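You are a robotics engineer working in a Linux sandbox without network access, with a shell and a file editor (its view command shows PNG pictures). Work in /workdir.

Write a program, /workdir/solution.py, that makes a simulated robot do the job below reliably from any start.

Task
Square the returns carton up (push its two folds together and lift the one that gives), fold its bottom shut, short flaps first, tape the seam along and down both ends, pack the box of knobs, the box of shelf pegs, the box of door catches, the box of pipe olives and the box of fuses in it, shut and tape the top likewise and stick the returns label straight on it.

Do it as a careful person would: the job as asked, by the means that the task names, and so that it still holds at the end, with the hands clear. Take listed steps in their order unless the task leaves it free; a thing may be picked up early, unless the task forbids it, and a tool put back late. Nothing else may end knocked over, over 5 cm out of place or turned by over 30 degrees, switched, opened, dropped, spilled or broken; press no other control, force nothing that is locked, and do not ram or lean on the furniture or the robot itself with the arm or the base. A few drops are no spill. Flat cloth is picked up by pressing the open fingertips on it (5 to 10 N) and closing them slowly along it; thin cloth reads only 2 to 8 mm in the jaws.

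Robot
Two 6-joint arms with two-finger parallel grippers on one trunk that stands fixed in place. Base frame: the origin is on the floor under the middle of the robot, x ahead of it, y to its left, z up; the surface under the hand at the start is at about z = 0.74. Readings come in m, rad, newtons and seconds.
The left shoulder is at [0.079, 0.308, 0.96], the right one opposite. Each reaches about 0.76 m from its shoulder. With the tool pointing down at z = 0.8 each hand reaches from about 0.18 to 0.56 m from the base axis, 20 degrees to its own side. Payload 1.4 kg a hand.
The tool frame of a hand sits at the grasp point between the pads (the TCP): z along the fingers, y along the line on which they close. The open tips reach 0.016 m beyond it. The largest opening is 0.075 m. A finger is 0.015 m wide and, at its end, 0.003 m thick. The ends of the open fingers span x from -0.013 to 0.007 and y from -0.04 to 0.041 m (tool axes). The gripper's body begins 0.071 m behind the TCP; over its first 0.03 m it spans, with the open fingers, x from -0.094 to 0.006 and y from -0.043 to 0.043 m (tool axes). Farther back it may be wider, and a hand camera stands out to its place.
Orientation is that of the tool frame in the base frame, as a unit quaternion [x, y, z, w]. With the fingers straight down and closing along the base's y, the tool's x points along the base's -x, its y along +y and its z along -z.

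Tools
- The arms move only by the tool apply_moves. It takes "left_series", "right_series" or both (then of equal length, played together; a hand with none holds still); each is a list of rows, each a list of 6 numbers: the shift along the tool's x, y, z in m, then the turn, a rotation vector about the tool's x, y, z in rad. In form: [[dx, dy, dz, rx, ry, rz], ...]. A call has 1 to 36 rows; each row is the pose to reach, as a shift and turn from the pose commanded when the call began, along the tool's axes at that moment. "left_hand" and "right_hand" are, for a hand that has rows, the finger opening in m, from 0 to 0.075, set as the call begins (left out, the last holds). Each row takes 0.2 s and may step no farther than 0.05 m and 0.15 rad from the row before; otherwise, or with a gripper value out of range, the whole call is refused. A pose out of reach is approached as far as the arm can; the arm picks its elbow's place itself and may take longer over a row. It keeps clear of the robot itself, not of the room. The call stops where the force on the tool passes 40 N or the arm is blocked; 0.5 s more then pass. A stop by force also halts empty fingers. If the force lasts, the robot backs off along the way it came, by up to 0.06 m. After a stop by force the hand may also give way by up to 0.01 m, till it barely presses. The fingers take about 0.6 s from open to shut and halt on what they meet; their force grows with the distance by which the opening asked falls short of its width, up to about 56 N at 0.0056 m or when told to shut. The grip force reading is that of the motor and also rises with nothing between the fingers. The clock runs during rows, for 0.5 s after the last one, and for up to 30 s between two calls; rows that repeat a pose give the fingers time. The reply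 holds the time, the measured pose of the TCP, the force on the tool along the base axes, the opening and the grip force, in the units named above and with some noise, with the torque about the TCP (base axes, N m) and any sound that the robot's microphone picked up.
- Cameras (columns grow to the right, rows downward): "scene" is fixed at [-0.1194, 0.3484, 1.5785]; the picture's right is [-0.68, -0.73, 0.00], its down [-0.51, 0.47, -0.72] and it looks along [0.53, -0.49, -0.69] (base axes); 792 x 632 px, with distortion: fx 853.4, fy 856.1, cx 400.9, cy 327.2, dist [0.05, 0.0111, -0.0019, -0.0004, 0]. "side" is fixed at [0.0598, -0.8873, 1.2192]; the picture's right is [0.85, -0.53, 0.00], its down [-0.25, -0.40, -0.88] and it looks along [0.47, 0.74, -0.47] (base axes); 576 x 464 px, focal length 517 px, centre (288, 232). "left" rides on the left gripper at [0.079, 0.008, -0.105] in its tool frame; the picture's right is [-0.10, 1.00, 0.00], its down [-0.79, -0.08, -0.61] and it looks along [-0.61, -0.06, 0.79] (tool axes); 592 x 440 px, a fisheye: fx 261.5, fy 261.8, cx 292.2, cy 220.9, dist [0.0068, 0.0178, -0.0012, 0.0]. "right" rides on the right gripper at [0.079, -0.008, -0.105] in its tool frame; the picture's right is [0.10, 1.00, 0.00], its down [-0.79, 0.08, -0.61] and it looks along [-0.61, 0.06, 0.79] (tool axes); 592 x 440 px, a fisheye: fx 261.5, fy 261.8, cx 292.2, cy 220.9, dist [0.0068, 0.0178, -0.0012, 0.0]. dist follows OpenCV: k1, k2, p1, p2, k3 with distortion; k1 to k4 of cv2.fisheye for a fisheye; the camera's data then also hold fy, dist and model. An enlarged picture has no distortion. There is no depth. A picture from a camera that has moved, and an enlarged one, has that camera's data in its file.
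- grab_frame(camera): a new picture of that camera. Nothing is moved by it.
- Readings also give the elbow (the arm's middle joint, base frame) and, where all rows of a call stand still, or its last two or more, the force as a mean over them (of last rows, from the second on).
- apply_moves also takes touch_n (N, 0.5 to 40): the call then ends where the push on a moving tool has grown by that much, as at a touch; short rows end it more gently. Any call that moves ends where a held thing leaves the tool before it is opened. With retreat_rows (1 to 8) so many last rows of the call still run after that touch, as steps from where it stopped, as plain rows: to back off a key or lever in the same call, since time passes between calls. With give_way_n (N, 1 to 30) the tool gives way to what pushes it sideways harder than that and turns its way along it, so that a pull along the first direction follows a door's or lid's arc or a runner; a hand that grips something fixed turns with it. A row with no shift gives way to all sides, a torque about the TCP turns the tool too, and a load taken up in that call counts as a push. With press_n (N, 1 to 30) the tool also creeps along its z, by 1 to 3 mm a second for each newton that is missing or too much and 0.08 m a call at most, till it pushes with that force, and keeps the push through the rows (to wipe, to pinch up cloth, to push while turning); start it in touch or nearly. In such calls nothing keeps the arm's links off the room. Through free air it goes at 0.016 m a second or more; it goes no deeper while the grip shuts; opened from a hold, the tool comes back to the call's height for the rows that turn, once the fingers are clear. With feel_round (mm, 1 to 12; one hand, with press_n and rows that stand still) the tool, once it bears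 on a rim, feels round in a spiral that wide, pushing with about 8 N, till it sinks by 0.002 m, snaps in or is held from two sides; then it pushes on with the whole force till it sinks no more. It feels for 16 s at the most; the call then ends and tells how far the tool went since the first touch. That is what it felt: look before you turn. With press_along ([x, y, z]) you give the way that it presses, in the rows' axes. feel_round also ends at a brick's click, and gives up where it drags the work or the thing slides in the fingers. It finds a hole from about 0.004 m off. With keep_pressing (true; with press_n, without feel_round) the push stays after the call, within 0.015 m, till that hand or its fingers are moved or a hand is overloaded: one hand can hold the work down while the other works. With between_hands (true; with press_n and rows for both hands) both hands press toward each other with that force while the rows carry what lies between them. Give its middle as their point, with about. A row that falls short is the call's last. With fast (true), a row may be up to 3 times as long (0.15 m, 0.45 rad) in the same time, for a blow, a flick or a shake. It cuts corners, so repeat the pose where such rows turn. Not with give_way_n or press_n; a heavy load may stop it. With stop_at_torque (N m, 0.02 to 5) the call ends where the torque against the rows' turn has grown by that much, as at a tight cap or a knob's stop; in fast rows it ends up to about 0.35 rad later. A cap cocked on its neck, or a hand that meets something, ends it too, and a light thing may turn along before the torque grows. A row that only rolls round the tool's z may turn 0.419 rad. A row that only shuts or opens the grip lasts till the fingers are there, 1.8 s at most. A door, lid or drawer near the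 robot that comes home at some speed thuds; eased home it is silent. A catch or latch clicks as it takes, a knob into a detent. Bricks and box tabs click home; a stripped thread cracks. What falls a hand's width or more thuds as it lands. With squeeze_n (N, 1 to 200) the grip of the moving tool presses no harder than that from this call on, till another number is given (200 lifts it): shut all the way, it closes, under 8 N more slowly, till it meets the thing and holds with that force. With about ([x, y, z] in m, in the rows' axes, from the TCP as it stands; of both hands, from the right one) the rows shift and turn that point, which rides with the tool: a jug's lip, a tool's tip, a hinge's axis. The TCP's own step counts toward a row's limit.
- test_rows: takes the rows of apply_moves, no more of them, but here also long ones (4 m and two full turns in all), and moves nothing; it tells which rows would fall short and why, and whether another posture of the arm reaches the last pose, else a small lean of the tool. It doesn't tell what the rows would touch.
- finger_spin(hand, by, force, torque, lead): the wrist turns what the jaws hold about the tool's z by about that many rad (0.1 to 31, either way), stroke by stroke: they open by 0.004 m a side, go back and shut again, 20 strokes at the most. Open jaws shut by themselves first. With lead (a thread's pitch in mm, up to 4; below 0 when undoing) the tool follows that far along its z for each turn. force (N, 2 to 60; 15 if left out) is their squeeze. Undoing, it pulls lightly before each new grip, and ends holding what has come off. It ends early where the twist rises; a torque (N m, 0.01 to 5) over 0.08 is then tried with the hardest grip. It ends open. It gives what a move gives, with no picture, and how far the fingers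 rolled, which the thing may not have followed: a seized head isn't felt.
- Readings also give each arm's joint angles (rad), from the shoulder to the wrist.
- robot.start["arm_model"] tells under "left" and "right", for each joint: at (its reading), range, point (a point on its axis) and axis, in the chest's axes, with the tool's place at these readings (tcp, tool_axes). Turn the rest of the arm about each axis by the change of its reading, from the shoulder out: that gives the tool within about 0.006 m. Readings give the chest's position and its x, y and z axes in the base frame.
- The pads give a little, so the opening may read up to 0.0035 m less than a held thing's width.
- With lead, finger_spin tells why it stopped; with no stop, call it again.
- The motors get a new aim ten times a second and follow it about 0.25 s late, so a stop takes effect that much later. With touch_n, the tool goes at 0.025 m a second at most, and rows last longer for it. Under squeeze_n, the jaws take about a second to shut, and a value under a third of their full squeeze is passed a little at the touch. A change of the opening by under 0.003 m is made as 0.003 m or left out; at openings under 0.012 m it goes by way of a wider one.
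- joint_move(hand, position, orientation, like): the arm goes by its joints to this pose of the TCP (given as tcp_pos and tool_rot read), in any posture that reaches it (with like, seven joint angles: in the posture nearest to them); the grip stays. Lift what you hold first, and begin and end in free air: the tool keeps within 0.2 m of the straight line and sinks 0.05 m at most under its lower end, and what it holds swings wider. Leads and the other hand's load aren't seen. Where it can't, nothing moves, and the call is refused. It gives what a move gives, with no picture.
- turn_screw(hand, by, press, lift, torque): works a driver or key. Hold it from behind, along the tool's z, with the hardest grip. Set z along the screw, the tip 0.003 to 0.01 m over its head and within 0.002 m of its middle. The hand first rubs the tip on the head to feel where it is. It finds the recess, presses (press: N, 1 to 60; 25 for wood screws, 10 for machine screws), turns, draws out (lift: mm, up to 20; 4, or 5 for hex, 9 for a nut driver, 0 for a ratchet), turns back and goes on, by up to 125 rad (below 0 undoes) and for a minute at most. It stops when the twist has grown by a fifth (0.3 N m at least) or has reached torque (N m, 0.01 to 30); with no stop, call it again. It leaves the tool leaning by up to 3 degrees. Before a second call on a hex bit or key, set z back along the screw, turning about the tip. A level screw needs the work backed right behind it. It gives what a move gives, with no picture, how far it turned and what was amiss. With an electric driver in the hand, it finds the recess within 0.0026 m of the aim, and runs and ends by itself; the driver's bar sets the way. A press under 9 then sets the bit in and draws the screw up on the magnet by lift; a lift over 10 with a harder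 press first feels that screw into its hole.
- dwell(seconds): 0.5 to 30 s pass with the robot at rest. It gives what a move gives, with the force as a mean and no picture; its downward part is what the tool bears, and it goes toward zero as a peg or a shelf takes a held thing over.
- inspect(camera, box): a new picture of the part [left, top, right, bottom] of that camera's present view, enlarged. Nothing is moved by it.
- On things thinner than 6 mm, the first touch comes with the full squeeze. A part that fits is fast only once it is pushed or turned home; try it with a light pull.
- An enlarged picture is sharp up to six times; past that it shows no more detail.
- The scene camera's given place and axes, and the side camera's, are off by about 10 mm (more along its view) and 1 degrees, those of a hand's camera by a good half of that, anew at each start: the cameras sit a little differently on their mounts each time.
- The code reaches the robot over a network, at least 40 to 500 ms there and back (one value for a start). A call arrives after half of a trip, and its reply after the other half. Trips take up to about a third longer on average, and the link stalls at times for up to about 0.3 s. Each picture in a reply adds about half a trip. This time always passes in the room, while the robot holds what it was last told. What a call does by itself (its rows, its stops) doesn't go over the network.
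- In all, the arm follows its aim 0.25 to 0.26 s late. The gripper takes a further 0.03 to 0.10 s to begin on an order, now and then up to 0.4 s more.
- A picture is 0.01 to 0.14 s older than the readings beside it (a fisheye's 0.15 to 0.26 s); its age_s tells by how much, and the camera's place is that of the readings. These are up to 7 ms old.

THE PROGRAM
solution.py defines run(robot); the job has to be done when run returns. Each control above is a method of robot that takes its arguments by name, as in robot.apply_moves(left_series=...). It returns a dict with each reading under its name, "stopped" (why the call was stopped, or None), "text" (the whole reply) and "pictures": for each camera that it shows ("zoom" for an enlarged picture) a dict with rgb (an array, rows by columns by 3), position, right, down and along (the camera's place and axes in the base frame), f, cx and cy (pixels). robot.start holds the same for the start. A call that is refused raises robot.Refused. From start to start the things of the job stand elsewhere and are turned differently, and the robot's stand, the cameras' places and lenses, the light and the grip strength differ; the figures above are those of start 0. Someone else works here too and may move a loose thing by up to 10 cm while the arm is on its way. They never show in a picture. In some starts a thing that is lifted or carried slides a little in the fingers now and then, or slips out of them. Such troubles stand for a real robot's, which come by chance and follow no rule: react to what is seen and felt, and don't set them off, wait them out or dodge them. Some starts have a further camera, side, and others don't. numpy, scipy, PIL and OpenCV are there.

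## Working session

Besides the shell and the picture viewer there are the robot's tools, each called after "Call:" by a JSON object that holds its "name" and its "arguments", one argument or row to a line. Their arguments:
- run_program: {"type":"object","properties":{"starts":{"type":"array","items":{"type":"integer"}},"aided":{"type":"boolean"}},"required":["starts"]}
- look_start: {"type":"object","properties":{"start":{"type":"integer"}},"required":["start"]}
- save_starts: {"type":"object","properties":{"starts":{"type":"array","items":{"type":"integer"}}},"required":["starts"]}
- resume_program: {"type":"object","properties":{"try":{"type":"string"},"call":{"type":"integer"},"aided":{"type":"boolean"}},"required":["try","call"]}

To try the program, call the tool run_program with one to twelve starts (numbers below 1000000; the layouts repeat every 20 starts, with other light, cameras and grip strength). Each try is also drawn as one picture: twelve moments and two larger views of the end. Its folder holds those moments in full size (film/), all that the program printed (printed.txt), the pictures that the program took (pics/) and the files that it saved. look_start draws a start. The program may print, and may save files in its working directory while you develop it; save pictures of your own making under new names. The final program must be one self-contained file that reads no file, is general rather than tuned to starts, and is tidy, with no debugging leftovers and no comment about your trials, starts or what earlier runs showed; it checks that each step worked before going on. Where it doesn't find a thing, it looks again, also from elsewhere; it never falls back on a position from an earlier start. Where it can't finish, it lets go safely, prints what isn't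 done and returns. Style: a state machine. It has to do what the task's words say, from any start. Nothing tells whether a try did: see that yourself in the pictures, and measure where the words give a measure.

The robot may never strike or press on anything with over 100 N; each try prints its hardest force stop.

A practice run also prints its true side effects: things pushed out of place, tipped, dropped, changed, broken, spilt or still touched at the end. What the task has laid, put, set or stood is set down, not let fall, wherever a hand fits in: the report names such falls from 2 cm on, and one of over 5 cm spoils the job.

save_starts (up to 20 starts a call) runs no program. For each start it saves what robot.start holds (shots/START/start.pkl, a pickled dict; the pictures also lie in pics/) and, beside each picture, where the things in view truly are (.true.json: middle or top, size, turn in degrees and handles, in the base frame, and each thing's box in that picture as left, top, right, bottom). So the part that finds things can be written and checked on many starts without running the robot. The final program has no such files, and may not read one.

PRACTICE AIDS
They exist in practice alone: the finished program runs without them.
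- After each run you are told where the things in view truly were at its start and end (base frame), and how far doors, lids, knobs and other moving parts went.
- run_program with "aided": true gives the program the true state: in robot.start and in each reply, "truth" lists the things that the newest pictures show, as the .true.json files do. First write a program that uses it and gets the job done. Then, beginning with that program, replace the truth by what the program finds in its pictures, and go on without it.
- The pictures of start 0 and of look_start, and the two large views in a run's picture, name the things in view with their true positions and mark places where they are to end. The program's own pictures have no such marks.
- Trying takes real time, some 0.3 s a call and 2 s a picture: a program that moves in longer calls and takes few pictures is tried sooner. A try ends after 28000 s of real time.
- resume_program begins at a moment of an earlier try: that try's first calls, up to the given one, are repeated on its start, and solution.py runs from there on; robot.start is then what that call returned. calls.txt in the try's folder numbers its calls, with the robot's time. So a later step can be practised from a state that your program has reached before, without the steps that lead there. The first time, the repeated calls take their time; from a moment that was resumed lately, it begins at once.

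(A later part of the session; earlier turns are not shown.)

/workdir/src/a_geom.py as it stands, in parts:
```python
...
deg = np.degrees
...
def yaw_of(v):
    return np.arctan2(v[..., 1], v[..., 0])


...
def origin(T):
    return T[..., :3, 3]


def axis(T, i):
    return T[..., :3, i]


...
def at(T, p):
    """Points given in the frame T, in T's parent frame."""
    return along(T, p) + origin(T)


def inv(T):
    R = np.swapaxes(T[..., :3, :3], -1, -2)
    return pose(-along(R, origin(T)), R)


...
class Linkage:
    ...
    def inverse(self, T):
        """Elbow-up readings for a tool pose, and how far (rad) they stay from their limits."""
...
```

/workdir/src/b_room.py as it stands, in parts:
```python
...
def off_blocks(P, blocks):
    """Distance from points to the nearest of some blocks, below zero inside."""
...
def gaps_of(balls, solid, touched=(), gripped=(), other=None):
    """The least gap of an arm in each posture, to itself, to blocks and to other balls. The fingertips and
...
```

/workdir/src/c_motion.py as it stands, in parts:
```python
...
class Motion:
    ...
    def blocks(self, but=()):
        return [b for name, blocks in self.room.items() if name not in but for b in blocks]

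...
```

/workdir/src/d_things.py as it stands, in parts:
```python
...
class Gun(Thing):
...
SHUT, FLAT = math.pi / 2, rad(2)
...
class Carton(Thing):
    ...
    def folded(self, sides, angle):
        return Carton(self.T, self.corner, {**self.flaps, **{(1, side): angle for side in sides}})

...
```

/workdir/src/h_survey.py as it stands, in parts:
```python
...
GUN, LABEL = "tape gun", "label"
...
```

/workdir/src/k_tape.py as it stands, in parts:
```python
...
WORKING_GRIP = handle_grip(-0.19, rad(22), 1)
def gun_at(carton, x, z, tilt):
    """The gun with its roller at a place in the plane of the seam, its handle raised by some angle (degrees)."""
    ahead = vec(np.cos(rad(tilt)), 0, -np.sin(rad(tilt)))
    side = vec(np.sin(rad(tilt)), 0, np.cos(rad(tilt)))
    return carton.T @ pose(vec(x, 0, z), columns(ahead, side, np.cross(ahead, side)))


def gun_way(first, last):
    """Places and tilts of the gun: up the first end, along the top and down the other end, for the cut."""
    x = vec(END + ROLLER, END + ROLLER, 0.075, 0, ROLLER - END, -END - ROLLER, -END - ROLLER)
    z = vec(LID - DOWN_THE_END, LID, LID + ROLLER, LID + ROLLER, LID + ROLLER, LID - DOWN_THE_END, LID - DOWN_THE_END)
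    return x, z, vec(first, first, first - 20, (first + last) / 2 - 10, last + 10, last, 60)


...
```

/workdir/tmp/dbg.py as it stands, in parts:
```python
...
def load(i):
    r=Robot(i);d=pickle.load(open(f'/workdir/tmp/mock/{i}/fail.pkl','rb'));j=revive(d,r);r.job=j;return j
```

```bash
cd /workdir && cat src/j_carton.py
```

```text
# ----------------------------------------------------------------------------
# Making up the carton: squaring it, standing it on end, folding its flaps and turning it over.
# ----------------------------------------------------------------------------
def standing_carton(site):
    """The open tube on its flaps, at a place on the table."""
    return Carton(site).grounded()


def open_carton(site):
    """The carton with its bottom shut, at a place on the table."""
    return Carton(site).folded(range(4), SHUT).upended().placed(site).grounded()


def hull(T):
    """One block round a carton with its flaps straight."""
    return block(T, LENGTH + 0.03, WIDTH + 0.01, 2 * (HINGE[1] + FLAP))


def fold_fingers(carton, angle, shift, left_lean, left_out, right_out, place, force=0.0, steep=None, off=0.0):
    """Both closed hands at the folds of a lying carton whose corners stand at some angles (degrees).
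    Gives for each hand its poses and its push."""
    u = heading(yaw_of(axis(carton.T, 0)))
    v = np.cross(Z, u)
    foot = origin(carton.wall(3)) * (1, 1, 0) + (TABLE + BOARD) * Z + times(shift, u) + times(place, v)
    left_fold = foot - LENGTH / 2 * u
    right_fold = foot + LENGTH / 2 * u + WIDTH * (times(np.cos(rad(angle)), u) + times(np.sin(rad(angle)), Z))

    def leaning(lean, out):
        return axes(times(np.sin(rad(lean)), u) + times(out, v) - times(np.cos(rad(lean)), Z), x=-v)

    R = leaning(np.interp(angle, (2, 20, 45, 90, 120), (-2, -2, 10, 32, 38)), right_out)
    deep = np.interp(angle, (2, 14, 45, 100), (0.007, 0.012, 0.02, 0.028))
    right = tip_at(right_fold - times(0.003 + 0.2 * deep + off, R[..., 1]) + times(deep, R[..., 2]), R)
    R = leaning(left_lean + (45 - left_lean) * np.interp(angle, (14, 100), (0, 1)), left_out)
    left = tip_at(left_fold - times(0.004 + off, u) + times(np.interp(angle, (45, 70), (0, 0.009)), Z), R)
    down = rad(np.interp(angle, (0, 60, 105), (0, 24.6, 69)) if steep is None else steep)
    push = times(force, -times(np.cos(down), u) - times(np.sin(down), Z))
    stay = times(-dot(push, u), u) - times(np.interp(angle, (30, 60), (3, 0)) * (np.asarray(force) > 0), Z)
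    return {"left": (left, stay), "right": (right, push)}


def flap_pinch(slant, face, place, back=0.0):
    """The tool on a flap's edge, in the flap's frame: slanted in its plane, at a place along it."""
    z = vec(np.sin(slant), 0, -np.cos(slant))
    return pose(vec(place, 0, FLAP - 0.012) - times(back, z), axes(z, y=times(face, Y)))


def flap_pinches(side, slants):
    half = (WIDTH, LENGTH)[side % 2] / 2 - 0.02
    slant, face, share = choices(rad(slants), (1, -1), (0, -0.5, 0.5, 1))
    place = np.where(share == 1, -np.sign(slant), share) * half
    return flap_pinch(slant, face, place), (0.002 * np.abs(slant) + 0.03 * np.abs(place))[:, 0]


def apart(carton, side):
    """A carton's blocks but for one upper flap, and that flap."""
    blocks = carton.blocks()
    flap = blocks.pop(3 * side + 1)
    return blocks, [flap]


def flap_tips(carton, side, angles):
    """Where a fingertip bears on the outside of a flap."""
    return at(carton.flap(side, rad(angles)), (0, -0.004, 0.066))


class Folding(Boxing):
    def off_course(self, hand):
        arm = self.arms[hand]
        return origin(arm.now) - origin(arm.goal)

    def choose_site(self):
        """Chooses where the carton is worked on: near the place that suits the arms best, clear of fixed things."""
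        (front, _), _ = self.table
        x, y, yaw = choices(np.arange(0.36, 0.52, 0.01), np.arange(-0.22, -0.07, 0.01), rad(np.arange(-66, -44, 3)))
        sites = lying(x, y, TABLE, yaw)
        foot = at(sites, vec(*choices((-1, 1), (-1, 1)), 0)[:, 0] * (LENGTH / 2, WIDTH / 2, 0))
        swing = at(sites, ground((-0.13, 0.13), (-0.11, 0.16), 0.05, 0.02).reshape(-1, 3))
        fixed = off_blocks(swing, self.blocks((*FIXTURES, "carton", *BOXES))).min(1)
        cost = (np.abs(x - 0.39) + 0.7 * np.abs(y + 0.15 - 0.6 * (x - 0.39)) + 0.1 * np.abs(yaw + 1 - 1.7 * (x - 0.39)))[:, 0]
        cost += 5 * np.maximum(front - 0.03 - foot[..., 0].min(1), 0) + 5 * np.maximum(0.015 - fixed, 0)
        self.site = sites[np.argmin(cost), 0]
        note("site", origin(self.site).round(3), deg(yaw_of(axis(self.site, 0))).round(), cost.min().round(3))  # DEV

    def keep_out(self):
        """Where no box may lie while the carton is squared, stood up and turned over."""
        wall = level(self.carton.wall(3) @ pose(R=rot(X, -SHUT)), TABLE)
        way = between(wall @ pose((0.03, 0.03, 0)), self.site, np.linspace(0.3, 1, 4))
        return [block(wall @ pose((-LENGTH / 2 - 0.02, 0, 0)), 0.05, 0.07, 0.2), *(block(T, 0.26, 0.19, 0.2) for T in way),
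                block(wall @ pose((LENGTH / 2 + WIDTH + 0.03, -0.05, 0)), 0.1, 0.25, 0.2),
                block(self.site @ pose((0, 0.02, 0)), 0.28, 0.25, 0.2), block(self.site @ pose((0.15, 0, 0)), 0.2, 0.2, 0.2)]

    def plan_squaring(self):
        """How far the carton is shifted, how the fingers lean, and where along the folds they bear."""
        carton, others = self.carton, self.blocks((*FIXTURES, "carton"))
        u = axis(carton.T, 0)
        shifts = np.arange(0, 0.13, 0.02)
        bent = Carton(carton.T, rad(140))
        bent = bent.placed(shifted(bent.T, origin(carton.wall(3)) - origin(bent.wall(3))))
        P = np.concatenate([at(T, vec(*choices(*[np.linspace(-1, 1, 9)] * 2), 0)[:, 0, [0, 2, 1]] * half)
                            for T, half in bent.blocks()[6:9]])
        room = off_blocks(P + times(shifts, u)[:, None], others).min(1)
        shift = shifts[np.argmax(np.minimum(room, 0.02) - 0.01 * np.abs(shifts - 0.02))]
        left_lean, left_out, right_out, place = choices((25, 33, 41), (0.1, 0.3, 0.5), (0.1, 0.25, 0.4, 0.55), (0, -0.025, 0.025))
        angle = np.array([2, 45, 70, 105, 137])
        fingers = fold_fingers(carton, angle, shift * np.interp(angle, (70, 105), (0, 1)), left_lean, left_out, right_out,
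                               place, vec(16, 7, 5.5, 5.5, 6))
        scores = []
        for hand, (poses, push) in fingers.items():
            poses, push = (v[..., :4 + (hand == "right"), :] for v in (poses.reshape(*poses.shape[:2], 16), push))
            poses = poses.reshape(*poses.shape[:2], 4, 4)
            scores.append(self.rate(hand, poses, but=("table", "carton"), touched=(), gripped=self.room["table"],
                                    wrench=np.concatenate([push, 0 * push], -1)))
        score = np.minimum(np.min(scores, 0), 0.012) - (0.0002 * (left_lean - 25) + 0.004 * (left_out + right_out) + 0.08 * np.abs(place))[:, 0]
        k = best(score + 0.01, "square the carton")
        note("  squaring", shift, left_lean[k], left_out[k], right_out[k], place[k], scores[0][k].round(3), scores[1][k].round(3))  # DEV
        return shift, [v[k, 0] for v in (left_lean, left_out, right_out, place)]

    def open_out(self):
        """Pushes the flat carton's folds together, lifts the right one, and bends the corners well past square."""
        shift, style = self.plan_squaring()

        def fingers(angle, force=0.0, hands=HANDS, **more):
            angle = np.atleast_1d(angle).astype(float)
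            moved = shift * (1 if "steep" in more else np.interp(angle, (70, 105), (0, 1)))
            found = fold_fingers(carton, angle, moved, *style, force, **more)
            return {hand: Path(*found[hand]) for hand in hands}

        carton = self.carton
        self.travel({hand: raised(path.poses[0], 0.05) for hand, path in fingers(2, off=0.014).items()}, dict.fromkeys(HANDS, 0))
        self.confirm_carton()
        carton = self.carton
        self.move({hand: raised(path.poses, vec(0.03, 0.005)) for hand, path in fingers(2, off=0.014).items()})
        self.settle(*HANDS)
        self.move({hand: raised(path.poses, -0.002) for hand, path in fingers(2, off=0.01).items()}, speed=0.05)
        self.move(fingers(2, 3), speed=0.05)
        self.move(fingers(2, 16), speed=0.06, turn=0.3)
        for angles in (np.linspace(4, 45, 22), np.linspace(48, 105, 20)):
            self.move(fingers(angles, np.minimum(16, 5 / np.sin(rad(np.minimum(angles, 65))))), speed=0.05)
            if norm(self.off_course("right")) > 0.06:
                raise Trouble("the right finger has lost the fold")
        left, u = self.arms["left"].now, axis(carton.T, 0)
        self.move({"left": chained(shifted(left, 0.02 * (Z - u)), shifted(left, 0.14 * Z - 0.1 * u))})
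        self.overbend(lambda angles, force: fingers(angles, force, ["right"], steep=75), 105, 137)
        return shifted(carton.wall(3), shift * u)

    def overbend(self, finger, start, most):
        self.move(finger(np.arange(start, most + 1, 4), 6), speed=0.05, hold=10)
        angles = np.arange(most, 84, -4)
        self.move(finger(angles, np.interp(angles, (90, most), (0, 6))), speed=0.06)
        self.move({"right": shifted(self.arms["right"].goal, 0.05 * Z + 0.03 * axis(self.carton.T, 0))})

    def bend_further(self):
        """Bends a tube that has sprung back too far past square once more."""
        carton, (_, style) = self.carton, self.plan_squaring()
        start = deg(carton.corner)

        def finger(angles, force, off=0.0):
            return {"right": Path(*fold_fingers(carton, np.atleast_1d(angles), 0, *style, force, 75, off)["right"])}

        self.approach("right", hovering(finger(start, 0, 0.012)["right"].poses, 0.05), 0)
        self.move(finger(start, 0, 0.012))
        self.overbend(finger, start, 141)
        return carton.wall(3)

    def lying_tube(self, wall, corner):
        tube = Carton(self.carton.T, corner)
        return tube.placed(shifted(tube.T, origin(wall) - origin(tube.wall(3))))

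    def square(self):
        wall = self.open_out() if self.carton.corner < rad(45) else self.bend_further()
        shapes = [self.lying_tube(wall, corner) for corner in (rad(85), rad(65), FLAT)]
        self.eyes.expect(shapes[0], carton_doubt(0.012, 0.06, 0.08))
        self.stand_back()
        self.watch(shapes=shapes)
        if self.carton.corner < rad(78):
            raise Trouble("the carton isn't square")

    def tipping(self, tilt, low, high):
        """The lying tube's poses as it is tipped onto its far end by some angles (degrees) and carried to the site."""
        edge = vec(0, -WIDTH / 2 - BOARD, -HINGE[1] - FLAP)
        start = lying(*at(self.carton.T, edge)[:2], TABLE, yaw_of(axis(self.carton.T, 0)))
        s = np.clip((tilt - low) / (high - low), 0, 1)
        foot = raised(between(start, self.site @ pose(edge * Y), s), np.interp(s, (0, 0.2, 0.8, 1), (0, 0.015, 0.015, 0)))
        return foot @ pose(R=rot(X, rad(90 - tilt))) @ pose(-edge)

    def stand(self):
        """Stands the tube on its top flaps, by its uppermost bottom flap. That is pinched for the middle part
        of the way; before and after, it lies loosely between the fingers."""
        def hands(grip, tilt, low, high):
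            flap = inv(self.carton.T) @ self.carton.flap(1, self.carton.flaps[1, 1])
            turned, placed = (self.tipping(t, low, high) @ flap @ grip for t in (np.clip(tilt, low, high), tilt))
            return pose(origin(placed), turned[..., :3, :3])

        grips, cost = flap_pinches(1, np.arange(-60, 61, 10))
        plans = []
        for hand, low, high in [(hand, low, high) for hand in HANDS for low in (15, 28) for high in (70, 80)]:
            room = 1
            for tilt in (0, low, (low + high) / 2, high, 90):
                poses = hands(grips, np.array([tilt], float), low, high)
                solid, flap = apart(self.carton.placed(self.tipping(tilt, low, high)), 1)
                poses = chained(backed(poses, 0.045), poses) if tilt in (0, 90) else poses
                room = np.minimum(room, self.rate(hand, poses, 0.04, ["carton"], solid, gripped=flap))
            score = np.minimum(room, 0.015) - 1.5 * cost + 0.0001 * (high - low)
            plans.append((score.max(), hand, grips[np.argmax(score), 0], low, high))
        _, hand, grip, low, high = plans[best(np.array([plan[0] for plan in plans]), "stand the carton up")]
        note("  stand", hand, low, high, origin(grip).round(3), axis(grip, 2).round(2))  # DEV

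        def poses(*tilts):
            return hands(grip, np.hstack(tilts).astype(float), low, high)

        tilts = np.linspace(0, 90, 7)
        self.approach(hand, chained(backed(poses(0), 0.05), poses(tilts)), 0.06,
                      sweep=[hull(T) for T in self.tipping(tilts, low, high)])
        self.confirm_carton()
        self.move({hand: chained(backed(poses(0), 0.03), poses(0))}, speed=0.08)
        self.move({hand: poses(3)}, speed=0.03, grip={hand: 0.022})
        self.move({hand: poses(np.linspace(3, low, 6))}, speed=0.06, grip={hand: 0}, squeeze_n=10)
        self.pinch(hand)
        self.arms[hand].take(CARTON_WEIGHT, at(inv(poses(low)[0]), origin(self.tipping(low, low, high))))
        self.move({hand: poses(np.linspace(low, high, 11)[1:-1])}, turn=0.5)
        self.arms[hand].let_go()
        self.move({hand: poses(high)}, speed=0.04)
        self.move({hand: poses(np.linspace(high, 90, 6))}, speed=0.06, grip={hand: 0.024})
        self.move({hand: backed(poses(90), 0.045)}, speed=0.06, grip={hand: 0.06})
        shapes = [Carton(self.tipping(90, low, high), self.carton.corner), self.carton]
        self.eyes.expect(shapes[0], carton_doubt(0.012, 0.08, 0.06, dict.fromkeys(LONG, 0.1)))
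        self.stand_back()
        self.watch(shapes=shapes)
        if not self.on_end():
            raise Trouble("the carton hasn't stayed on end")

    def on_end(self):
        return axis(self.carton.T, 2)[2] > 0.9

    def pinch(self, hand):
        self.grip({hand: 0}, squeeze_n=40)
        if not 0.0009 < self.arms[hand].width < 0.008:
            raise Trouble(f"the {hand} hand has missed the flap")

    def plan_pinch(self, side, cartons, why):
        """The hand and the grip that can follow a flap through some states of the carton."""
        grips, cost = flap_pinches(side, np.arange(-90, 91, 10))
        plans = []
        for hand in HANDS:
            room = 1
            for carton in cartons:
                poses = carton.flap(side, carton.flaps[1, side]) @ grips
                solid, flap = apart(carton, side)
                poses, width = (chained(backed(poses, 0.045), poses), 0.04) if carton is cartons[0] else (poses, 0)
                room = np.minimum(room, self.rate(hand, poses, width, ["carton"], solid + self.load(), gripped=flap))
            score = np.minimum(room, 0.015) - cost
            plans.append((score.max() + 0.006, hand, grips[np.argmax(score), 0]))
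        plan = max(plans, key=lambda plan: plan[0])
        note("  pinch", why, side, plan[1], round(plan[0], 4), origin(plan[2]).round(3), axis(plan[2], 2).round(2))  # DEV
        return plan

    def take_flap(self, hand, side, grip, later, sweep=()):
        """Pinches a flap, with the other arm clear of the poses that are to follow."""
        def pinching():
            return self.carton.flap(side, self.carton.flaps[1, side]) @ grip

        self.approach(hand, chained(backed(pinching(), 0.045), later), 0.05, sweep=sweep)
        self.confirm_carton()
        self.move({hand: chained(backed(pinching(), 0.03), pinching())}, speed=0.08)
        self.pinch(hand)

    def centre(self):
        """Draws the carton to the site by a long flap, unless it is there."""
        def at_site(share=1.0):
            return self.carton.placed(between(self.carton.T, raised(self.site, origin(self.carton.T)[2] - TABLE), share))

        for _ in range(3):
            distance, angle = gap(self.carton.T, at_site().T)
            if distance < 0.028 and angle < rad(11):
                return
            plans = [(*self.plan_pinch(side, [self.carton, at_site(0.5), at_site()], "centre"), side) for side in LONG]
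            _, hand, grip, side = plans[best(np.array([plan[0] for plan in plans]), "draw the carton into place")]
            self.take_flap(hand, side, grip, at_site().flap(side, self.carton.flaps[1, side]) @ grip, at_site().blocks())
            way = np.array([at_site(s).flap(side, self.carton.flaps[1, side]) @ grip for s in np.linspace(0, 1, 6)])
            self.move({hand: way}, speed=0.06, turn=0.4, hold=1)
            self.move({hand: backed(way[-1], 0.045)}, speed=0.06, grip={hand: 0.05})
            self.eyes.expect(at_site(), carton_doubt(0.01, 0.06, 0.04, {side: 0.1}))
            self.watch()

    def crease(self, side):
        """Pinches a flap and turns it in, so that its crease gives."""
        start = self.carton.flaps[1, side]
        for angle in rad([[45], [58, 45]][side % 2]):
            score, hand, grip = self.plan_pinch(side, [self.carton.folded([side], a) for a in np.linspace(start, angle, 3)], "crease")
            if score > 0.004:
                break
        best(np.array([score]), "fold a flap")
        rest, (down, twist) = 0.43 * angle, [(4, 0.3), (5, 0.45)][side % 2]
        self.take_flap(hand, side, grip, self.carton.flap(side, np.linspace(start, angle, 3)) @ grip)
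        hinge = axis(self.carton.hinge(side), 0)
        poses = self.carton.flap(side, np.linspace(self.carton.flaps[1, side], angle, 12)[1:]) @ grip
        self.move({hand: Path(poses, -down * Z, NOWHERE, -twist * hinge)}, speed=0.05, turn=0.45, hold=3)
        loose = self.carton.flap(side, rest) @ grip
        self.move({hand: loose}, speed=0.06, grip={hand: 0.05})
        self.move({hand: backed(loose, 0.045)})
        self.eyes.expect(self.carton.folded([side], rest), carton_doubt(0.008, 0.06, 0.05, {side: 0.15}))
        self.watch()

    def plan_push(self, sides, angles):
        """For each hand, the tool axes with which its fingertip can push its flap through some angles."""
        carton, found = self.carton, {}
        R = aimed(*choices(rad(np.arange(-180, 180, 20)), rad(np.arange(10, 61, 10)), rad(np.arange(-180, 180, 30))))
        for hand, side in sides.items():
            poses = tip_at(flap_tips(carton, side, angles), R)
            room = self.rate(hand, backed(poses[:, :1], 0.05))
            for i, angle in enumerate(angles):
                bent = carton.folded(sides.values(), rad(angle + 8)).blocks()
                room = np.minimum(room, self.rate(hand, poses[:, i:i + 1], but=["carton"], touched=bent + self.load()))
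            score = np.minimum(room, 0.015) + 0.004 * np.minimum(R[:, 0, :, 2] @ axis(carton.wall(side), 1), 0.5)
            keep = np.argsort(-score)[:120:2]
            arm = self.arms[hand]
            found[hand] = R[keep, 0], score[keep], arm.balls(arm.linkage.inverse(poses[keep])[0], 0)
        (left, left_score, (P, radii)), (right, right_score, other) = found["left"], found["right"]
        room = np.array([off_balls(middles, radii, *other).min(-1) for middles in P])
        score = np.minimum(np.minimum.outer(left_score, right_score), room - 0.006) + 0.2 * np.add.outer(left_score, right_score)
        i, j = np.unravel_index(np.argmax(score), score.shape)
        return score[i, j], {"left": left[i], "right": right[j]}

    def push_pair(self, pair, most, rest):
        """Pushes two opposite flaps in together, to some angle (degrees), and lets them spring back."""
        start = deg(min(self.carton.flaps[1, side] for side in pair)) - 12
        sides = dict(zip(HANDS, sorted(pair, key=lambda side: -origin(self.carton.wall(side))[1])))
        score, R = self.plan_push(sides, np.linspace(start, min(most, 135), 4))
        best(np.array([score + 0.004]), "push two flaps in")

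        def fingers(angles, force=0.0):
            return {hand: Path(tip_at(flap_tips(self.carton, side, angles), R[hand]),
                               times(force, axis(self.carton.flap(side, rad(angles)), 1))) for hand, side in sides.items()}

        def reached():
            tips = [at(inv(self.carton.hinge(side)) @ self.arms[hand].now, TIP) for hand, side in sides.items()]
            note("    tips", [(round(deg(math.atan2(y, z)) + 3.5), round(math.hypot(y, z), 3)) for _, y, z in tips])  # DEV
            return min(deg(math.atan2(y, z)) for _, y, z in tips) + 3.5

        self.travel({hand: backed(path.poses[0], 0.045) for hand, path in fingers(vec(start)).items()}, dict.fromkeys(HANDS, 0))
        self.confirm_carton()
        self.move(fingers(vec(start)))
        aim, angle, force = start, start, 4.0
        for _ in range(12):
            before, angle = angle, reached()
            if angle > most - 4 or (aim == most and most - 9 < angle < before + 2):
                break
            force = np.clip(force + 10 * rad(aim - angle - 4), 3, 10)
            angles = np.linspace(max(angle, aim - 10), min(most, angle + 30), 7)[1:]
            self.move(fingers(angles, force), speed=0.09)
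            aim = angles[-1]
        self.move(fingers(vec(aim), force), hold=6)
        reached()  # DEV
        back = np.linspace(aim, rest - 25, 12)
        self.move(fingers(back, np.interp(back, (rest, aim), (0, 2))))
        self.move({hand: hovering(self.arms[hand].goal, 0.05) for hand in HANDS}, speed=0.15)
        self.eyes.expect(self.carton.folded(pair, rad(rest)), carton_doubt(0.008, 0.06, 0.05, dict.fromkeys(pair, 0.1)))
        self.stand_back()
        self.watch()

    def least(self, pair):
        return deg(min(self.carton.flaps[1, side] for side in pair))

    def fold_short(self):
        """Folds the short flaps so far past shut that they stay level."""
        self.centre()
        for side in SHORT:
            if self.least([side]) < 12:
                self.crease(side)
        for most in (152, 162):
            if self.least(SHORT) < 84:
                self.push_pair(SHORT, most, 0.59 * most)
        if self.least(SHORT) < 80:
            raise Trouble("the short flaps don't stay down")

    def fold_long(self):
        """Folds the long flaps so far that one hand can hold both down."""
        self.centre()
        for side in LONG:
            if self.least([side]) < 12:
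                self.crease(side)
        if self.least(LONG) < 44:
            self.push_pair(LONG, 92, 52)
        if self.least(LONG) < 40:
            raise Trouble("the long flaps don't stay folded")

    def turn_over(self):
        """Lifts the carton between two fingertips that lie below its middle, so that it swings round,
        carries it to the site and rolls it down onto its taped bottom."""
        carton = self.carton
        pivot = level(carton.T @ pose((0, -0.033, -0.032)), origin(carton.T)[2] - 0.032)
        up = pivot @ pose(vec(0, (0, 0.015, 0.035, 0.05), (0, 0.025, 0.045, 0.068)))
        arc = rad([-12, 0, 12, 24, 36, 46, 54])
        down = self.site @ pose(vec(0, 0.14 * np.sin(arc) - 0.087, 0.14 * np.cos(arc)))
        over = between(up[-1], level(down[0], origin(up[-1])[2]), vec(0.33, 0.66, 1))
        R = aimed(*choices(rad(np.arange(-180, 180, 15)), rad(np.arange(20, 81, 10)), rad(np.arange(-180, 180, 30))))

        def fingers(hand, R, lines, force=0.0, off=0.0):
            out = axis(lines, 0) * (1 if hand == "right" else -1)
            return tip_at(origin(lines) + out * (LENGTH / 2 + BOARD - 0.001 + off), R), -force * out + 0.55 * (force > 2) * Z

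        chosen = {}
        for hand in HANDS:
            room = self.rate(hand, fingers(hand, R, chained(up[0], down[-1]), off=0.03)[0], but=["carton"])
            for line in (up[:1], up[-1:], over[-1:], down[-1:]):
                poses, push = fingers(hand, R, line, 9)
                room = np.minimum(room, self.rate(hand, poses, but=["carton"], touched=[block(line[0], LENGTH + BOARD, 0.3, 0.3)],
                                                  wrench=np.hstack([push, 0 * push])))
            score = np.minimum(room, 0.012) + 0.01 * R[:, 0, :, 2] @ unit(push[0])
            chosen[hand] = R[best(np.where(room > 0, score, -1), "turn the carton over"), 0]

        def both(lines, force=0.0, off=0.0):
            return {hand: Path(*fingers(hand, chosen[hand], lines.reshape(-1, 4, 4), force, off)) for hand in HANDS}

        self.travel({hand: path.poses[0] for hand, path in both(up[0], off=0.03).items()}, dict.fromkeys(HANDS, 0))
        self.confirm_carton()
        up = level(self.carton.T, origin(carton.T)[2]) @ inv(level(carton.T, origin(carton.T)[2])) @ up
        self.move(both(up[0], off=0.01))
        self.settle(*HANDS)
        self.move(both(up[0]), speed=0.05)
        self.move(both(up[0], 9), speed=0.05)
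        self.move(both(up[1:], 9), speed=0.04, hold=4)
        self.move(both(over, 9), speed=0.06)
        self.move(both(down, 9), speed=0.04)
        self.move(both(down[-1], off=0.03), speed=0.06)
        upright = self.carton.upended().placed(self.site).grounded()
        tipped = [upright.placed(self.site @ pose(R=rot(X, k * SHUT))).grounded() for k in (1, -1)]
        self.eyes.expect(upright, carton_doubt(0.012, 0.06, 0.01, dict.fromkeys(range(4), 0.07)))
        self.stand_back()
        self.watch(shapes=[upright, *tipped, carton.upended()])
```

```bash
cd /workdir && cat src/i_boxes.py src/l_label.py; cat tmp/dbg.py; grep -h "taping" tmp/mock/{0,2,3,5,8,18}/trace.txt
```

```text
# ----------------------------------------------------------------------------
# The small boxes: out of the way first, into the carton later.
# ----------------------------------------------------------------------------
ANY_LEAN, UPRIGHT = rad([0, 15, 28, 40, 48, 54]), rad([0, 6, 12])
BITE = 0.018

# Three boxes go side by side and two on top of them, all in the middle of the carton, where the short
# flaps don't reach. For each: its place across the carton, the box under it, and the hand's lean off the wall.
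STOWAGE = {"knobs": (0.051, None, rad(12)), "shelf pegs": (-0.003, None, 0.0), "door catches": (-0.054, None, rad(-13)),
           "pipe olives": (0.044, "knobs", rad(7)), "fuses": (-0.046, "door catches", rad(-8))}


def box_grips(box, leans, lengthwise=False, skews=(0,), stretch=(0,)):
    """Tool poses in a box's frame, the skews that they are taken with, and the opening for them.
    A stretched grip takes the box nearer to its top and to the end that faces the hand."""
    yaw, lean, roll, skew, stretch = choices(vec(0, math.pi) + lengthwise * SHUT, leans, (0, math.pi), skews, stretch)
    keep = (((lean > 0) | (roll == 0)) & ((lean > 0.7) | (stretch == 0)))[:, 0]
    back = stretch * (box.size[int(lengthwise)] / 2 - 0.012)
    p = times(box.size[2] / 2 - BITE + 0.006 * stretch + TIP[2] * np.cos(lean), Z) - times(back, heading(yaw))
    return pose(p, aimed(yaw, lean, roll))[keep], skew[keep], min(OPEN, box.size[1 - lengthwise] + 0.026)


def lean_of(T):
    return np.arccos(np.clip(-T[..., 2, 2], -1, 1))


class Boxing(Surveying):
    def rate_grips(self, hand, name, poses, opening, but=(), solid=()):
        """How well a hand can come down on a box in each of some poses."""
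        return self.rate(hand, chained(hovering(poses, 0.06), poses), opening, ("table", name, *but), solid,
                         touched=self.room["table"])

    def ways_to_pick(self, hand, name, leans, plain=False):
        """The best few ways for a hand to take a box, as (score, grip, opening, skew)."""
        box, ways = self.things[name], []
        for lengthwise in (False, True)[:1 if plain or box.size[0] > 0.066 else 2]:
            grips, skews, opening = box_grips(box, leans, lengthwise, rad([0, -12, 12] + [-24, 24] * (not lengthwise)), (0, 0.5, 1))
            room = self.rate_grips(hand, name, box.T @ pose(R=rot(Z, skews)) @ grips, opening)
            cost = lean_of(grips) + 3 * np.abs(skews) + lengthwise + 60 * norm(origin(grips)[..., :2])
            score = np.minimum(room, 0.012) - 0.003 * cost[:, 0]
            ways += [(score[k], grips[k, 0], opening, skews[k, 0]) for k in np.flatnonzero(room > 0.001)]
        return sorted(ways, key=lambda way: -way[0])

    def reach_of(self, hand, name, places, leans, **room):
        """How well a hand could take a box from each of some places."""
        grips, _, opening = box_grips(self.things[name], leans)
        poses = (places[:, None, None] @ grips).reshape(-1, 1, 4, 4)
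        return self.rate_grips(hand, name, poses, opening, **room).reshape(len(places), len(grips)).max(1)

    def spots(self, name, margin, but, also=()):
        """Free places on the table for a box."""
        box, ((front, _), (right, left)) = self.things[name], self.table
        x, y, yaw = choices(np.arange(front + 0.03, 0.7, 0.02), np.arange(max(right, -0.6), left, 0.02), rad(np.arange(0, 180, 30)))
        places = lying(x, y, origin(box.T)[2], yaw)[:, 0]
        gun = [(T, half + 0.04) for T, half in self.room[GUN]]
        places = places[self.free_places(box, places, margin, but, [*also, *gun])]
        return np.random.default_rng(0).permutation(places)[:900]

    def ranks(self, name, places, **room):
        """For a box at each of some places: 3 if the right hand can take it upright, 2 if it can by leaning,
        1 if only the left hand can, else 0."""
        ranks = np.zeros(len(places))
        for rank, hand, leans in ((3, "right", UPRIGHT[:2]), (2, "right", ANY_LEAN[1:]), (1, "left", ANY_LEAN)):
            left = np.flatnonzero(ranks == 0)
            ranks[left[self.reach_of(hand, name, places[left], leans, **room) > 0.004]] = rank
        return ranks

    def plan_shuttle(self, name, places, worth):
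        """The best way to take a box to one of some places with one hand, as (score, hand, way, place)."""
        places, worth = places[worth > 0], worth[worth > 0] - 0.01 * gap(places[worth > 0], self.things[name].T)[0]
        places, worth = np.concatenate([places, places @ pose(R=rot(Z, math.pi))]), np.tile(worth, 2)
        plans = [(-1, None, None, None)]
        for hand in HANDS * bool(len(places)):
            for way in self.ways_to_pick(hand, name, ANY_LEAN)[:8]:
                room = self.rate_grips(hand, name, (places @ way[1])[:, None], way[2])
                score = np.where(room > 0.003, way[0] + np.minimum(room, 0.015) + worth + 0.1, -1)
                plans.append((score.max(), hand, way, places[np.argmax(score)]))
        return max(plans, key=lambda plan: plan[0])

    def shuttle(self, name, plan):
        _, hand, (_, grip, opening, skew), place = plan
        note(f"  shuttle {name} by {hand} lean {deg(lean_of(grip)):.0f} skew {deg(skew):.0f} to", origin(place).round(3), deg(yaw_of(axis(place, 0))).round())  # DEV
        self.pick(hand, name, grip, opening, skew)
        self.put(hand, place, opening)

    def loose_boxes(self):
        return [name for name in BOXES if name in self.room]

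    def make_room(self, zone, opened, but=()):
        """Moves the boxes out of some blocks, to where they can be taken while the open carton stands as given."""
        def in_the_way(name):
            later = self.ranks(name, self.things[name].T[None], but=["carton", *BOXES], solid=opened.blocks())
            return off_blocks(spread(self.room[name]), zone).min() < 0.004 or not later[0]

        for _ in range(2 * len(BOXES)):
            waiting = [name for name in self.loose_boxes() if name not in but and in_the_way(name)]
            if not waiting:
                return
            for margin, name in [(margin, name) for margin in (0.028, 0.016) for name in waiting]:
                places = self.spots(name, margin, [name], zone)
                ranks = self.ranks(name, places, but=["carton"], solid=opened.blocks())
                plan = self.plan_shuttle(name, places, 0.01 * ranks)
                if plan[0] > 0:
                    self.shuttle(name, plan)
                    break
            else:
                raise Trouble(f"there is no way to move the {waiting[0]} aside")

    def slot(self, name):
        """Where a box is to lie, in the carton's frame."""
        across, under, _ = STOWAGE[name]
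        floor = BOARD / 2 - HINGE[0] + (BOXES[under][0][2] if under else 0)
        return pose((0, across, floor + BOXES[name][0][2] / 2))

    def load(self):
        """The blocks of the boxes that are in the carton."""
        return [block(self.carton.T @ T, *BOXES[name][0]) for name, T in self.packed.items()]

    def lowering(self, name, grip):
        """Tool poses from over the flaps down to a box's place, for the box lying either way round."""
        across, _, lean = STOWAGE[name]
        size, slot = self.things[name].size, self.slot(name)
        half, pitch = choices((0, math.pi), np.linspace(-0.21, 0.21, 8 - 1))
        sink = np.array([0, 0.55, 0.8, 1])
        lift = (size[1] * abs(math.sin(lean)) + size[0] * np.abs(np.sin(pitch))) / 2
        top = HINGE[1] + FLAP + size[2] / 2 + 0.022
        p = vec(0, np.interp(sink, (0, 0.55, 1), (0.3, 0.6, 1)) * across, top + sink * (origin(slot)[2] + lift - top))
        R = rot(X, lean * np.interp(sink, (0, 0.55, 1), (0, 0.45, 1))) @ rot(Y, pitch) @ rot(Z, half)
        return self.carton.T @ pose(p, R) @ grip, np.abs(pitch[:, 0])

    def plan_packing(self, name, ways):
        """The best of some ways to take a box such that the right hand can set it in the carton, or None."""
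        plans = []
        for way in ways:
            poses, pitch = self.lowering(name, way[1])
            room = self.rate("right", poses, self.things[name].size[1], gripped=self.carton.blocks(), but=["carton"])
            score = np.where(room > -0.008, way[0] + np.minimum(room, 0.005) - 0.03 * pitch + 0.1, -1)
            plans.append((score.max(), way, int(np.argmax(score)), room[np.argmax(score)]))
        plan = max(plans, key=lambda plan: plan[0], default=(-1,))
        note("  packing", name, round(plan[0], 4), plan[2:])  # DEV
        return plan[1:3] if plan[0] > 0 else None

    def relay(self, name):
        """Brings a box to where the right hand can take it upright, or at least take it at all."""
        places = self.spots(name, 0.025, [name], [(T, half + 0.02) for T, half in self.room["carton"]])
        ranks = self.ranks(name, places)
        near = norm(origin(places) - SHOULDER["right"])
        within_reach = bool(self.ways_to_pick("right", name, ANY_LEAN))
        plan = self.plan_shuttle(name, places, (ranks > 1 + within_reach) * (0.03 * ranks - 0.05 * np.abs(near - 0.46)))
        if plan[0] < 0:
            raise Trouble(f"the {name} can't be brought within reach")
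        self.shuttle(name, plan)

    def pack(self, name):
        """Sets one box in its place in the carton."""
        for relays in range(4):
            plan = self.plan_packing(name, self.ways_to_pick("right", name, UPRIGHT, plain=True))
            if plan is not None:
                break
            if relays == 3:
                raise Trouble(f"the right hand can't pack the {name}")
            self.relay(name)
        (_, grip, opening, skew), k = plan
        self.pick("right", name, grip, opening, skew)
        self.approach("right", self.lowering(name, grip)[0][k], margin=0.018)
        self.confirm_carton()
        self.check_hold("right")
        poses, width = self.lowering(name, grip)[0][k], self.things[name].size[1]
        self.move({"right": chained(poses[:3], between(poses[2], poses[3], 0.6))})
        self.settle("right")
        self.move({"right": raised(poses[3], -0.003)}, speed=0.04, hold=1)
        short = origin(self.arms["right"].now)[2] - origin(poses[3])[2]
        note(f"  {name} short by {short:.4f}")  # DEV
        if short > 0.016:
            self.move({"right": poses[::-1]})
            raise Trouble(f"the {name} has met something in the carton")
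        self.release("right", self.carton.T @ self.slot(name), width + 0.007)
        del self.room[name]
        self.packed[name] = self.slot(name)
        self.move({"right": chained(backed(poses[3], 0.025), poses[1::-1])})
        self.check_packed(name)

    def check_packed(self, name):
        """Looks into the carton for a box."""
        box = self.things[name].placed(self.carton.T @ self.packed.pop(name))
        hiding = [*self.carton.blocks(), *self.load()]
        self.face("right", origin(box.T), Z, 0.97)
        view = self.eyes.take("right")
        P = at(self.carton.T, ground((-0.11, 0.11), (-0.08, 0.08), origin(self.slot(name))[2] + box.size[2] / 2, 0.004))
        shown = mosaic([view], P, box.colour, hiding)[0].sum() * 0.004 ** 2 / (box.size[0] * box.size[1])
        fit = self.eyes.refine(box, [view], doubt(0.005, 0.08, 0.003, 0.03), hiding, starts=(16, 1))
        self.show(f"packed {name} shown {shown:.2f}", [view], fit)  # DEV
        if shown < 0.1:
            self.find(name)
            raise Slipped(f"the {name} isn't in the carton")
        self.packed[name] = inv(self.carton.T) @ (fit.thing.T if fit.share > 0.4 else box.T)


# ----------------------------------------------------------------------------
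# The label. The left hand carries it by its free end, the right fingertip presses it on.
# ----------------------------------------------------------------------------
LABEL_BITE = vec(-0.04, 0, 0)


def label_grip(pitch, skew, face, droop=0.0):
    """The tool in the label's frame with the jaws above and below its free end, the whole tipped by droop."""
    R = rot(Y, droop) @ rot(Z, skew) @ axes(vec(np.cos(pitch), 0, -np.sin(pitch)), y=times(face, Z))
    return tip_at(LABEL_BITE, R)


class Labelling(Taping):
    def label_place(self, side):
        return self.carton.T @ pose(vec(0, 0.044 * side, LID + 0.001))

    def plan_label(self):
        """The left hand's grip on the label, the long flap that it goes on, and the right hand's tool axes."""
        pitch, skew, face, side = choices(rad([12, 16, 20, 25]), rad(np.arange(-30, 31, 10)), (1, -1), (1, -1))
        taking = self.things[LABEL].T @ label_grip(pitch, skew, face)
        laying = raised(self.label_place(side) @ label_grip(pitch, skew, face, rad([-5, 15])), vec(0.08, 0.006))
        room = np.minimum(self.rate("left", chained(backed(taking, 0.045), taking, raised(taking, 0.1)), 0.03, [LABEL],
                                    touched=self.room[LABEL][1:]),
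                          self.rate("left", chained(laying, backed(laying[:, 1:], 0.05)), 0.012, ["carton"], touched=self.carton.blocks()))
        cost = 0.01 * np.abs(pitch - rad(15)) + 0.012 * np.abs(skew)
        k = best(np.where(room > -0.002, np.minimum(room, 0.008) - cost[:, 0] + 0.1, -1), "carry the label")
        yaw, lean, roll = choices(rad(np.arange(-60, 140, 20)), rad(np.arange(10, 51, 10)), rad(np.arange(-180, 180, 30)))
        dabs = tip_at(at(self.label_place(side[k, 0]), vec((0.036, 0.036, -0.04), 0, (0, 0.04, 0))), aimed(yaw, lean, roll))
        room = np.minimum(*(self.rate("right", poses, 0, ["carton"], touched=self.carton.blocks(), other=other) for poses, other in (
            (dabs[:, :2], self.swept("left", laying[k, 1:], 0.012)), (dabs[:, 2:], None))))
        i = best(np.minimum(room, 0.012) - 0.006 * lean[:, 0] + 0.008, "press the label on")
        note("  label", deg(pitch[k]), deg(skew[k]), face[k], side[k], deg(yaw[i]), deg(lean[i]), deg(roll[i]))  # DEV
        return (pitch[k, 0], skew[k, 0], face[k, 0]), side[k, 0], dabs[i, 0, :3, :3]

    def peel_label(self, style):
        def taking():
            return self.things[LABEL].T @ label_grip(*style)

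        self.approach("left", chained(backed(taking(), 0.05), taking()), 0.03, margin=0.015)
        if not self.confirm(LABEL, "left"):
            raise Moved("the label's feeder has moved")
        label, T = self.things[LABEL], taking()
        self.move({"left": shifted(T, -0.03 * axis(label.T, 0))})
        self.settle("left")
        self.move({"left": T}, speed=0.05)
        self.settle("left")
        self.grip({"left": 0}, squeeze_n=30)
        self.move({"left": shifted(T, along(label.T, vec((-0.005, -0.015, -0.03, -0.04), 0, (0.02, 0.045, 0.08, 0.12))))}, speed=0.05)
        self.room[LABEL] = self.room[LABEL][1:]
        self.arms["left"].take(0.0, NOWHERE, np.array([(*at(inv(label_grip(*style)), (x, 0, -0.015)), 0.04) for x in (-0.01, 0.03)]))
        self.label_in_hand = style

    def dab(self, R, place, x):
        """Presses the right fingertip on the label at some places along it, without wiping."""
        for T in tip_at(at(place, vec(x, 0, 0)), R):
            self.move({"right": Path(chained(raised(T, 0.015), T, T, T, raised(T, 0.015)), times(vec(0, 0, 6, 0, 0), -Z))}, speed=0.07)

    def label(self):
        self.watch()
        style, side, R = self.plan_label()
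        self.peel_label(style)

        def laying(height, droop):
            return raised(self.label_place(side) @ label_grip(*style, rad(droop)), height)

        self.approach("left", chained(laying(0.08, -5), laying(0.006, 15)), margin=0.015)
        self.eyes.loosen(carton_doubt(0.003, 0.015))
        self.watch()
        place = self.label_place(side)
        self.move({"left": laying(0.06, -5)})
        self.settle("left", within=0.001)
        self.move({"left": laying(vec(0.04, 0.022, 0.006), vec(-5, 3, 15))}, speed=0.04)
        self.arms["left"].let_go()
        far = tip_at(at(place, (0.036, 0, 0)), R)
        self.travel({"right": raised(far, 0.04)}, {"right": 0}, margin=0.012)
        self.move({"right": Path(chained(far, far), times(vec(0, 6), -Z))}, speed=0.06)
        self.grip({"left": 0.012})
        self.label_in_hand = None
        away = -axis(place, 0)
        self.move({"left": shifted(laying(0.012, 10), 0.045 * away)}, speed=0.03)
        self.move({"left": shifted(laying(0.08, 5), 0.08 * away), "right": chained(far, raised(far, 0.015))})
        self.approach("right", raised(tip_at(at(place, vec((0, -0.04), 0, 0)), R), 0.015), margin=0.01)
        self.dab(R, place, (0, -0.04))
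        self.move({"right": raised(self.arms["right"].goal, 0.05)})
        self.stand_back()
        self.check_label(side)

    def check_label(self, side):
        self.eyes.loosen(carton_doubt(0.004, 0.03))
        self.watch()
        fit = self.eyes.refine(Label().placed(self.label_place(side)), self.views_seen, doubt(0.01, 0.15), starts=(40, 4, 1))
        self.show("label", self.views_seen, fit)  # DEV
        off = inv(self.label_place(side)) @ fit.thing.T
        note("  label off", origin(off).round(3), deg(yaw_of(axis(off, 0))).round(1))  # DEV
        if fit.share < 0.4:
            raise Trouble("the label isn't seen on the carton")
        if abs(yaw_of(axis(off, 0))) > rad(10):
            print("The label lies askew.")
import sys,os
sys.path.insert(0,'/workdir')
import mock as M
from mock import *
os.chdir('/workdir/tmp/mock/s')
def load(i):
    r=Robot(i);d=pickle.load(open(f'/workdir/tmp/mock/{i}/fail.pkl','rb'));j=revive(d,r);r.job=j;return j
  taping [105] [30] 0.014 0.01 [-0.077 -0.     0.067] [ 0.42  0.   -0.91] 0.014 [-0.059  0.074  0.063] [ 0.56 -0.52 -0.64]
  taping [105] [35] -0.013 0.016 [-0.074 -0.     0.068] [ 0.26  0.   -0.97] 0.016 [-0.058  0.073  0.065] [ 0.47 -0.44 -0.77]
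  taping [105] [30] 0.014 0.01 [-0.077  0.     0.067] [ 0.42  0.   -0.91] 0.014 [-0.059  0.074  0.063] [ 0.56 -0.52 -0.64]
  taping [105] [35] -0.013 0.016 [-0.074 -0.     0.068] [ 0.26  0.   -0.97] 0.016 [-0.058  0.073  0.065] [ 0.47 -0.44 -0.77]
  taping [105] [30] 0.014 0.01 [-0.077  0.     0.067] [ 0.42 -0.   -0.91] 0.014 [-0.059  0.074  0.063] [ 0.56 -0.52 -0.64]
  taping [105] [35] -0.013 0.016 [-0.074 -0.     0.068] [ 0.26  0.   -0.97] 0.016 [-0.058  0.073  0.065] [ 0.47 -0.44 -0.77]
  taping [105] [30] 0.014 0.01 [-0.077  0.     0.067] [ 0.42  0.   -0.91] 0.014 [-0.059  0.074  0.063] [ 0.56 -0.52 -0.64]
  taping [105] [35] -0.013 0.016 [-0.074 -0.     0.068] [ 0.26  0.   -0.97] 0.016 [-0.058  0.073  0.065] [ 0.47 -0.44 -0.77]
  taping [105] [30] 0.014 0.01 [-0.077  0.     0.067] [ 0.42  0.   -0.91] 0.014 [-0.059  0.074  0.063] [ 0.56 -0.52 -0.64]
  taping [105] [35] -0.013 0.016 [-0.074 -0.     0.068] [ 0.26  0.   -0.97] 0.016 [-0.058  0.073  0.065] [ 0.47 -0.44 -0.77]
  taping [105] [25] 0.023 0.009 [-0.077  0.     0.067] [ 0.42 -0.   -0.91] 0.011 [-0.058  0.075  0.063] [ 0.5  -0.58 -0.64]
  taping [105] [35] -0.001 0.015 [-0.074 -0.     0.068] [ 0.26 -0.   -0.97] 0.017 [-0.057  0.074  0.065] [ 0.42 -0.49 -0.77]
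```

```bash
cd /workdir/tmp && cat > t1.py <<'E'
from dbg import *
j=load(int(sys.argv[1]))
carton=j.carton; print(origin(carton.T), deg(yaw_of(axis(carton.T,0))), j.table)
shut=carton.folded(range(4),SHUT); right=j.arms['right']
balls = Gun().balls()
held = np.column_stack([at(inv(WORKING_GRIP), balls[:, :3]), balls[:, 3]])
for first,last in ((105,35),(105,25),(95,30),(110,40)):
  P=gun_at(carton,*gun_way(first,last))@WORKING_GRIP
  Q,sp=right.linkage.inverse(P)
  print(first,last,'spare',sp.round(2))
  B=right.linkage.balls(Q,0.02,held)
  print(' self',gaps_of(B,[]).round(3))
  print(' carton',gaps_of(B,[],touched=shut.blocks()).round(3))
  for n,b in j.room.items():
    if n in('carton',GUN):continue
    g=gaps_of(B,b)
    if g.min()<0.02:
      d=off_blocks(B[0],b)-B[1]; print(' ',n,g.round(3),d[:,3:].argmin(1)+3)
E
python3 t1.py 0
```

```text
[ 0.39   -0.15    0.7923] -57.0 ((0.27000000000000013, 0.9), (-0.8499999999999999, 0.33))
105 35 spare [0.49 0.49 0.83 0.64 0.38 0.23 0.56]
 self [0.129 0.129 0.145 0.144 0.132 0.127 0.137]
 carton [0.108 0.129 0.145 0.144 0.132 0.127 0.11 ]
  robot [ 0.129  0.129  0.145  0.116  0.065 -0.013  0.023] [ 3  3  3 16  9 16 16]
105 25 spare [0.49 0.49 0.83 0.62 0.26 0.13 0.56]
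 self [0.129 0.129 0.145 0.144 0.129 0.124 0.137]
 carton [0.108 0.129 0.145 0.143 0.129 0.124 0.11 ]
  robot [ 0.129  0.129  0.145  0.108  0.047 -0.034  0.023] [ 3  3  3 16  9 16 16]
95 30 spare [0.63 0.63 0.74 0.61 0.32 0.18 0.56]
 self [0.134 0.134 0.149 0.144 0.131 0.125 0.137]
 carton [0.102 0.134 0.149 0.141 0.131 0.125 0.11 ]
  robot [ 0.134  0.134  0.149  0.103  0.054 -0.023  0.023] [ 3  3  3 16  9 16 16]
110 40 spare [0.43 0.43 0.84 0.66 0.45 0.28 0.56]
 self [0.127 0.127 0.142 0.146 0.135 0.128 0.137]
 carton [0.111 0.127 0.142 0.146 0.135 0.127 0.11 ]
  robot [ 0.127  0.127  0.142  0.123  0.075 -0.005  0.023] [ 3  3  3 16 16 16 16]
```

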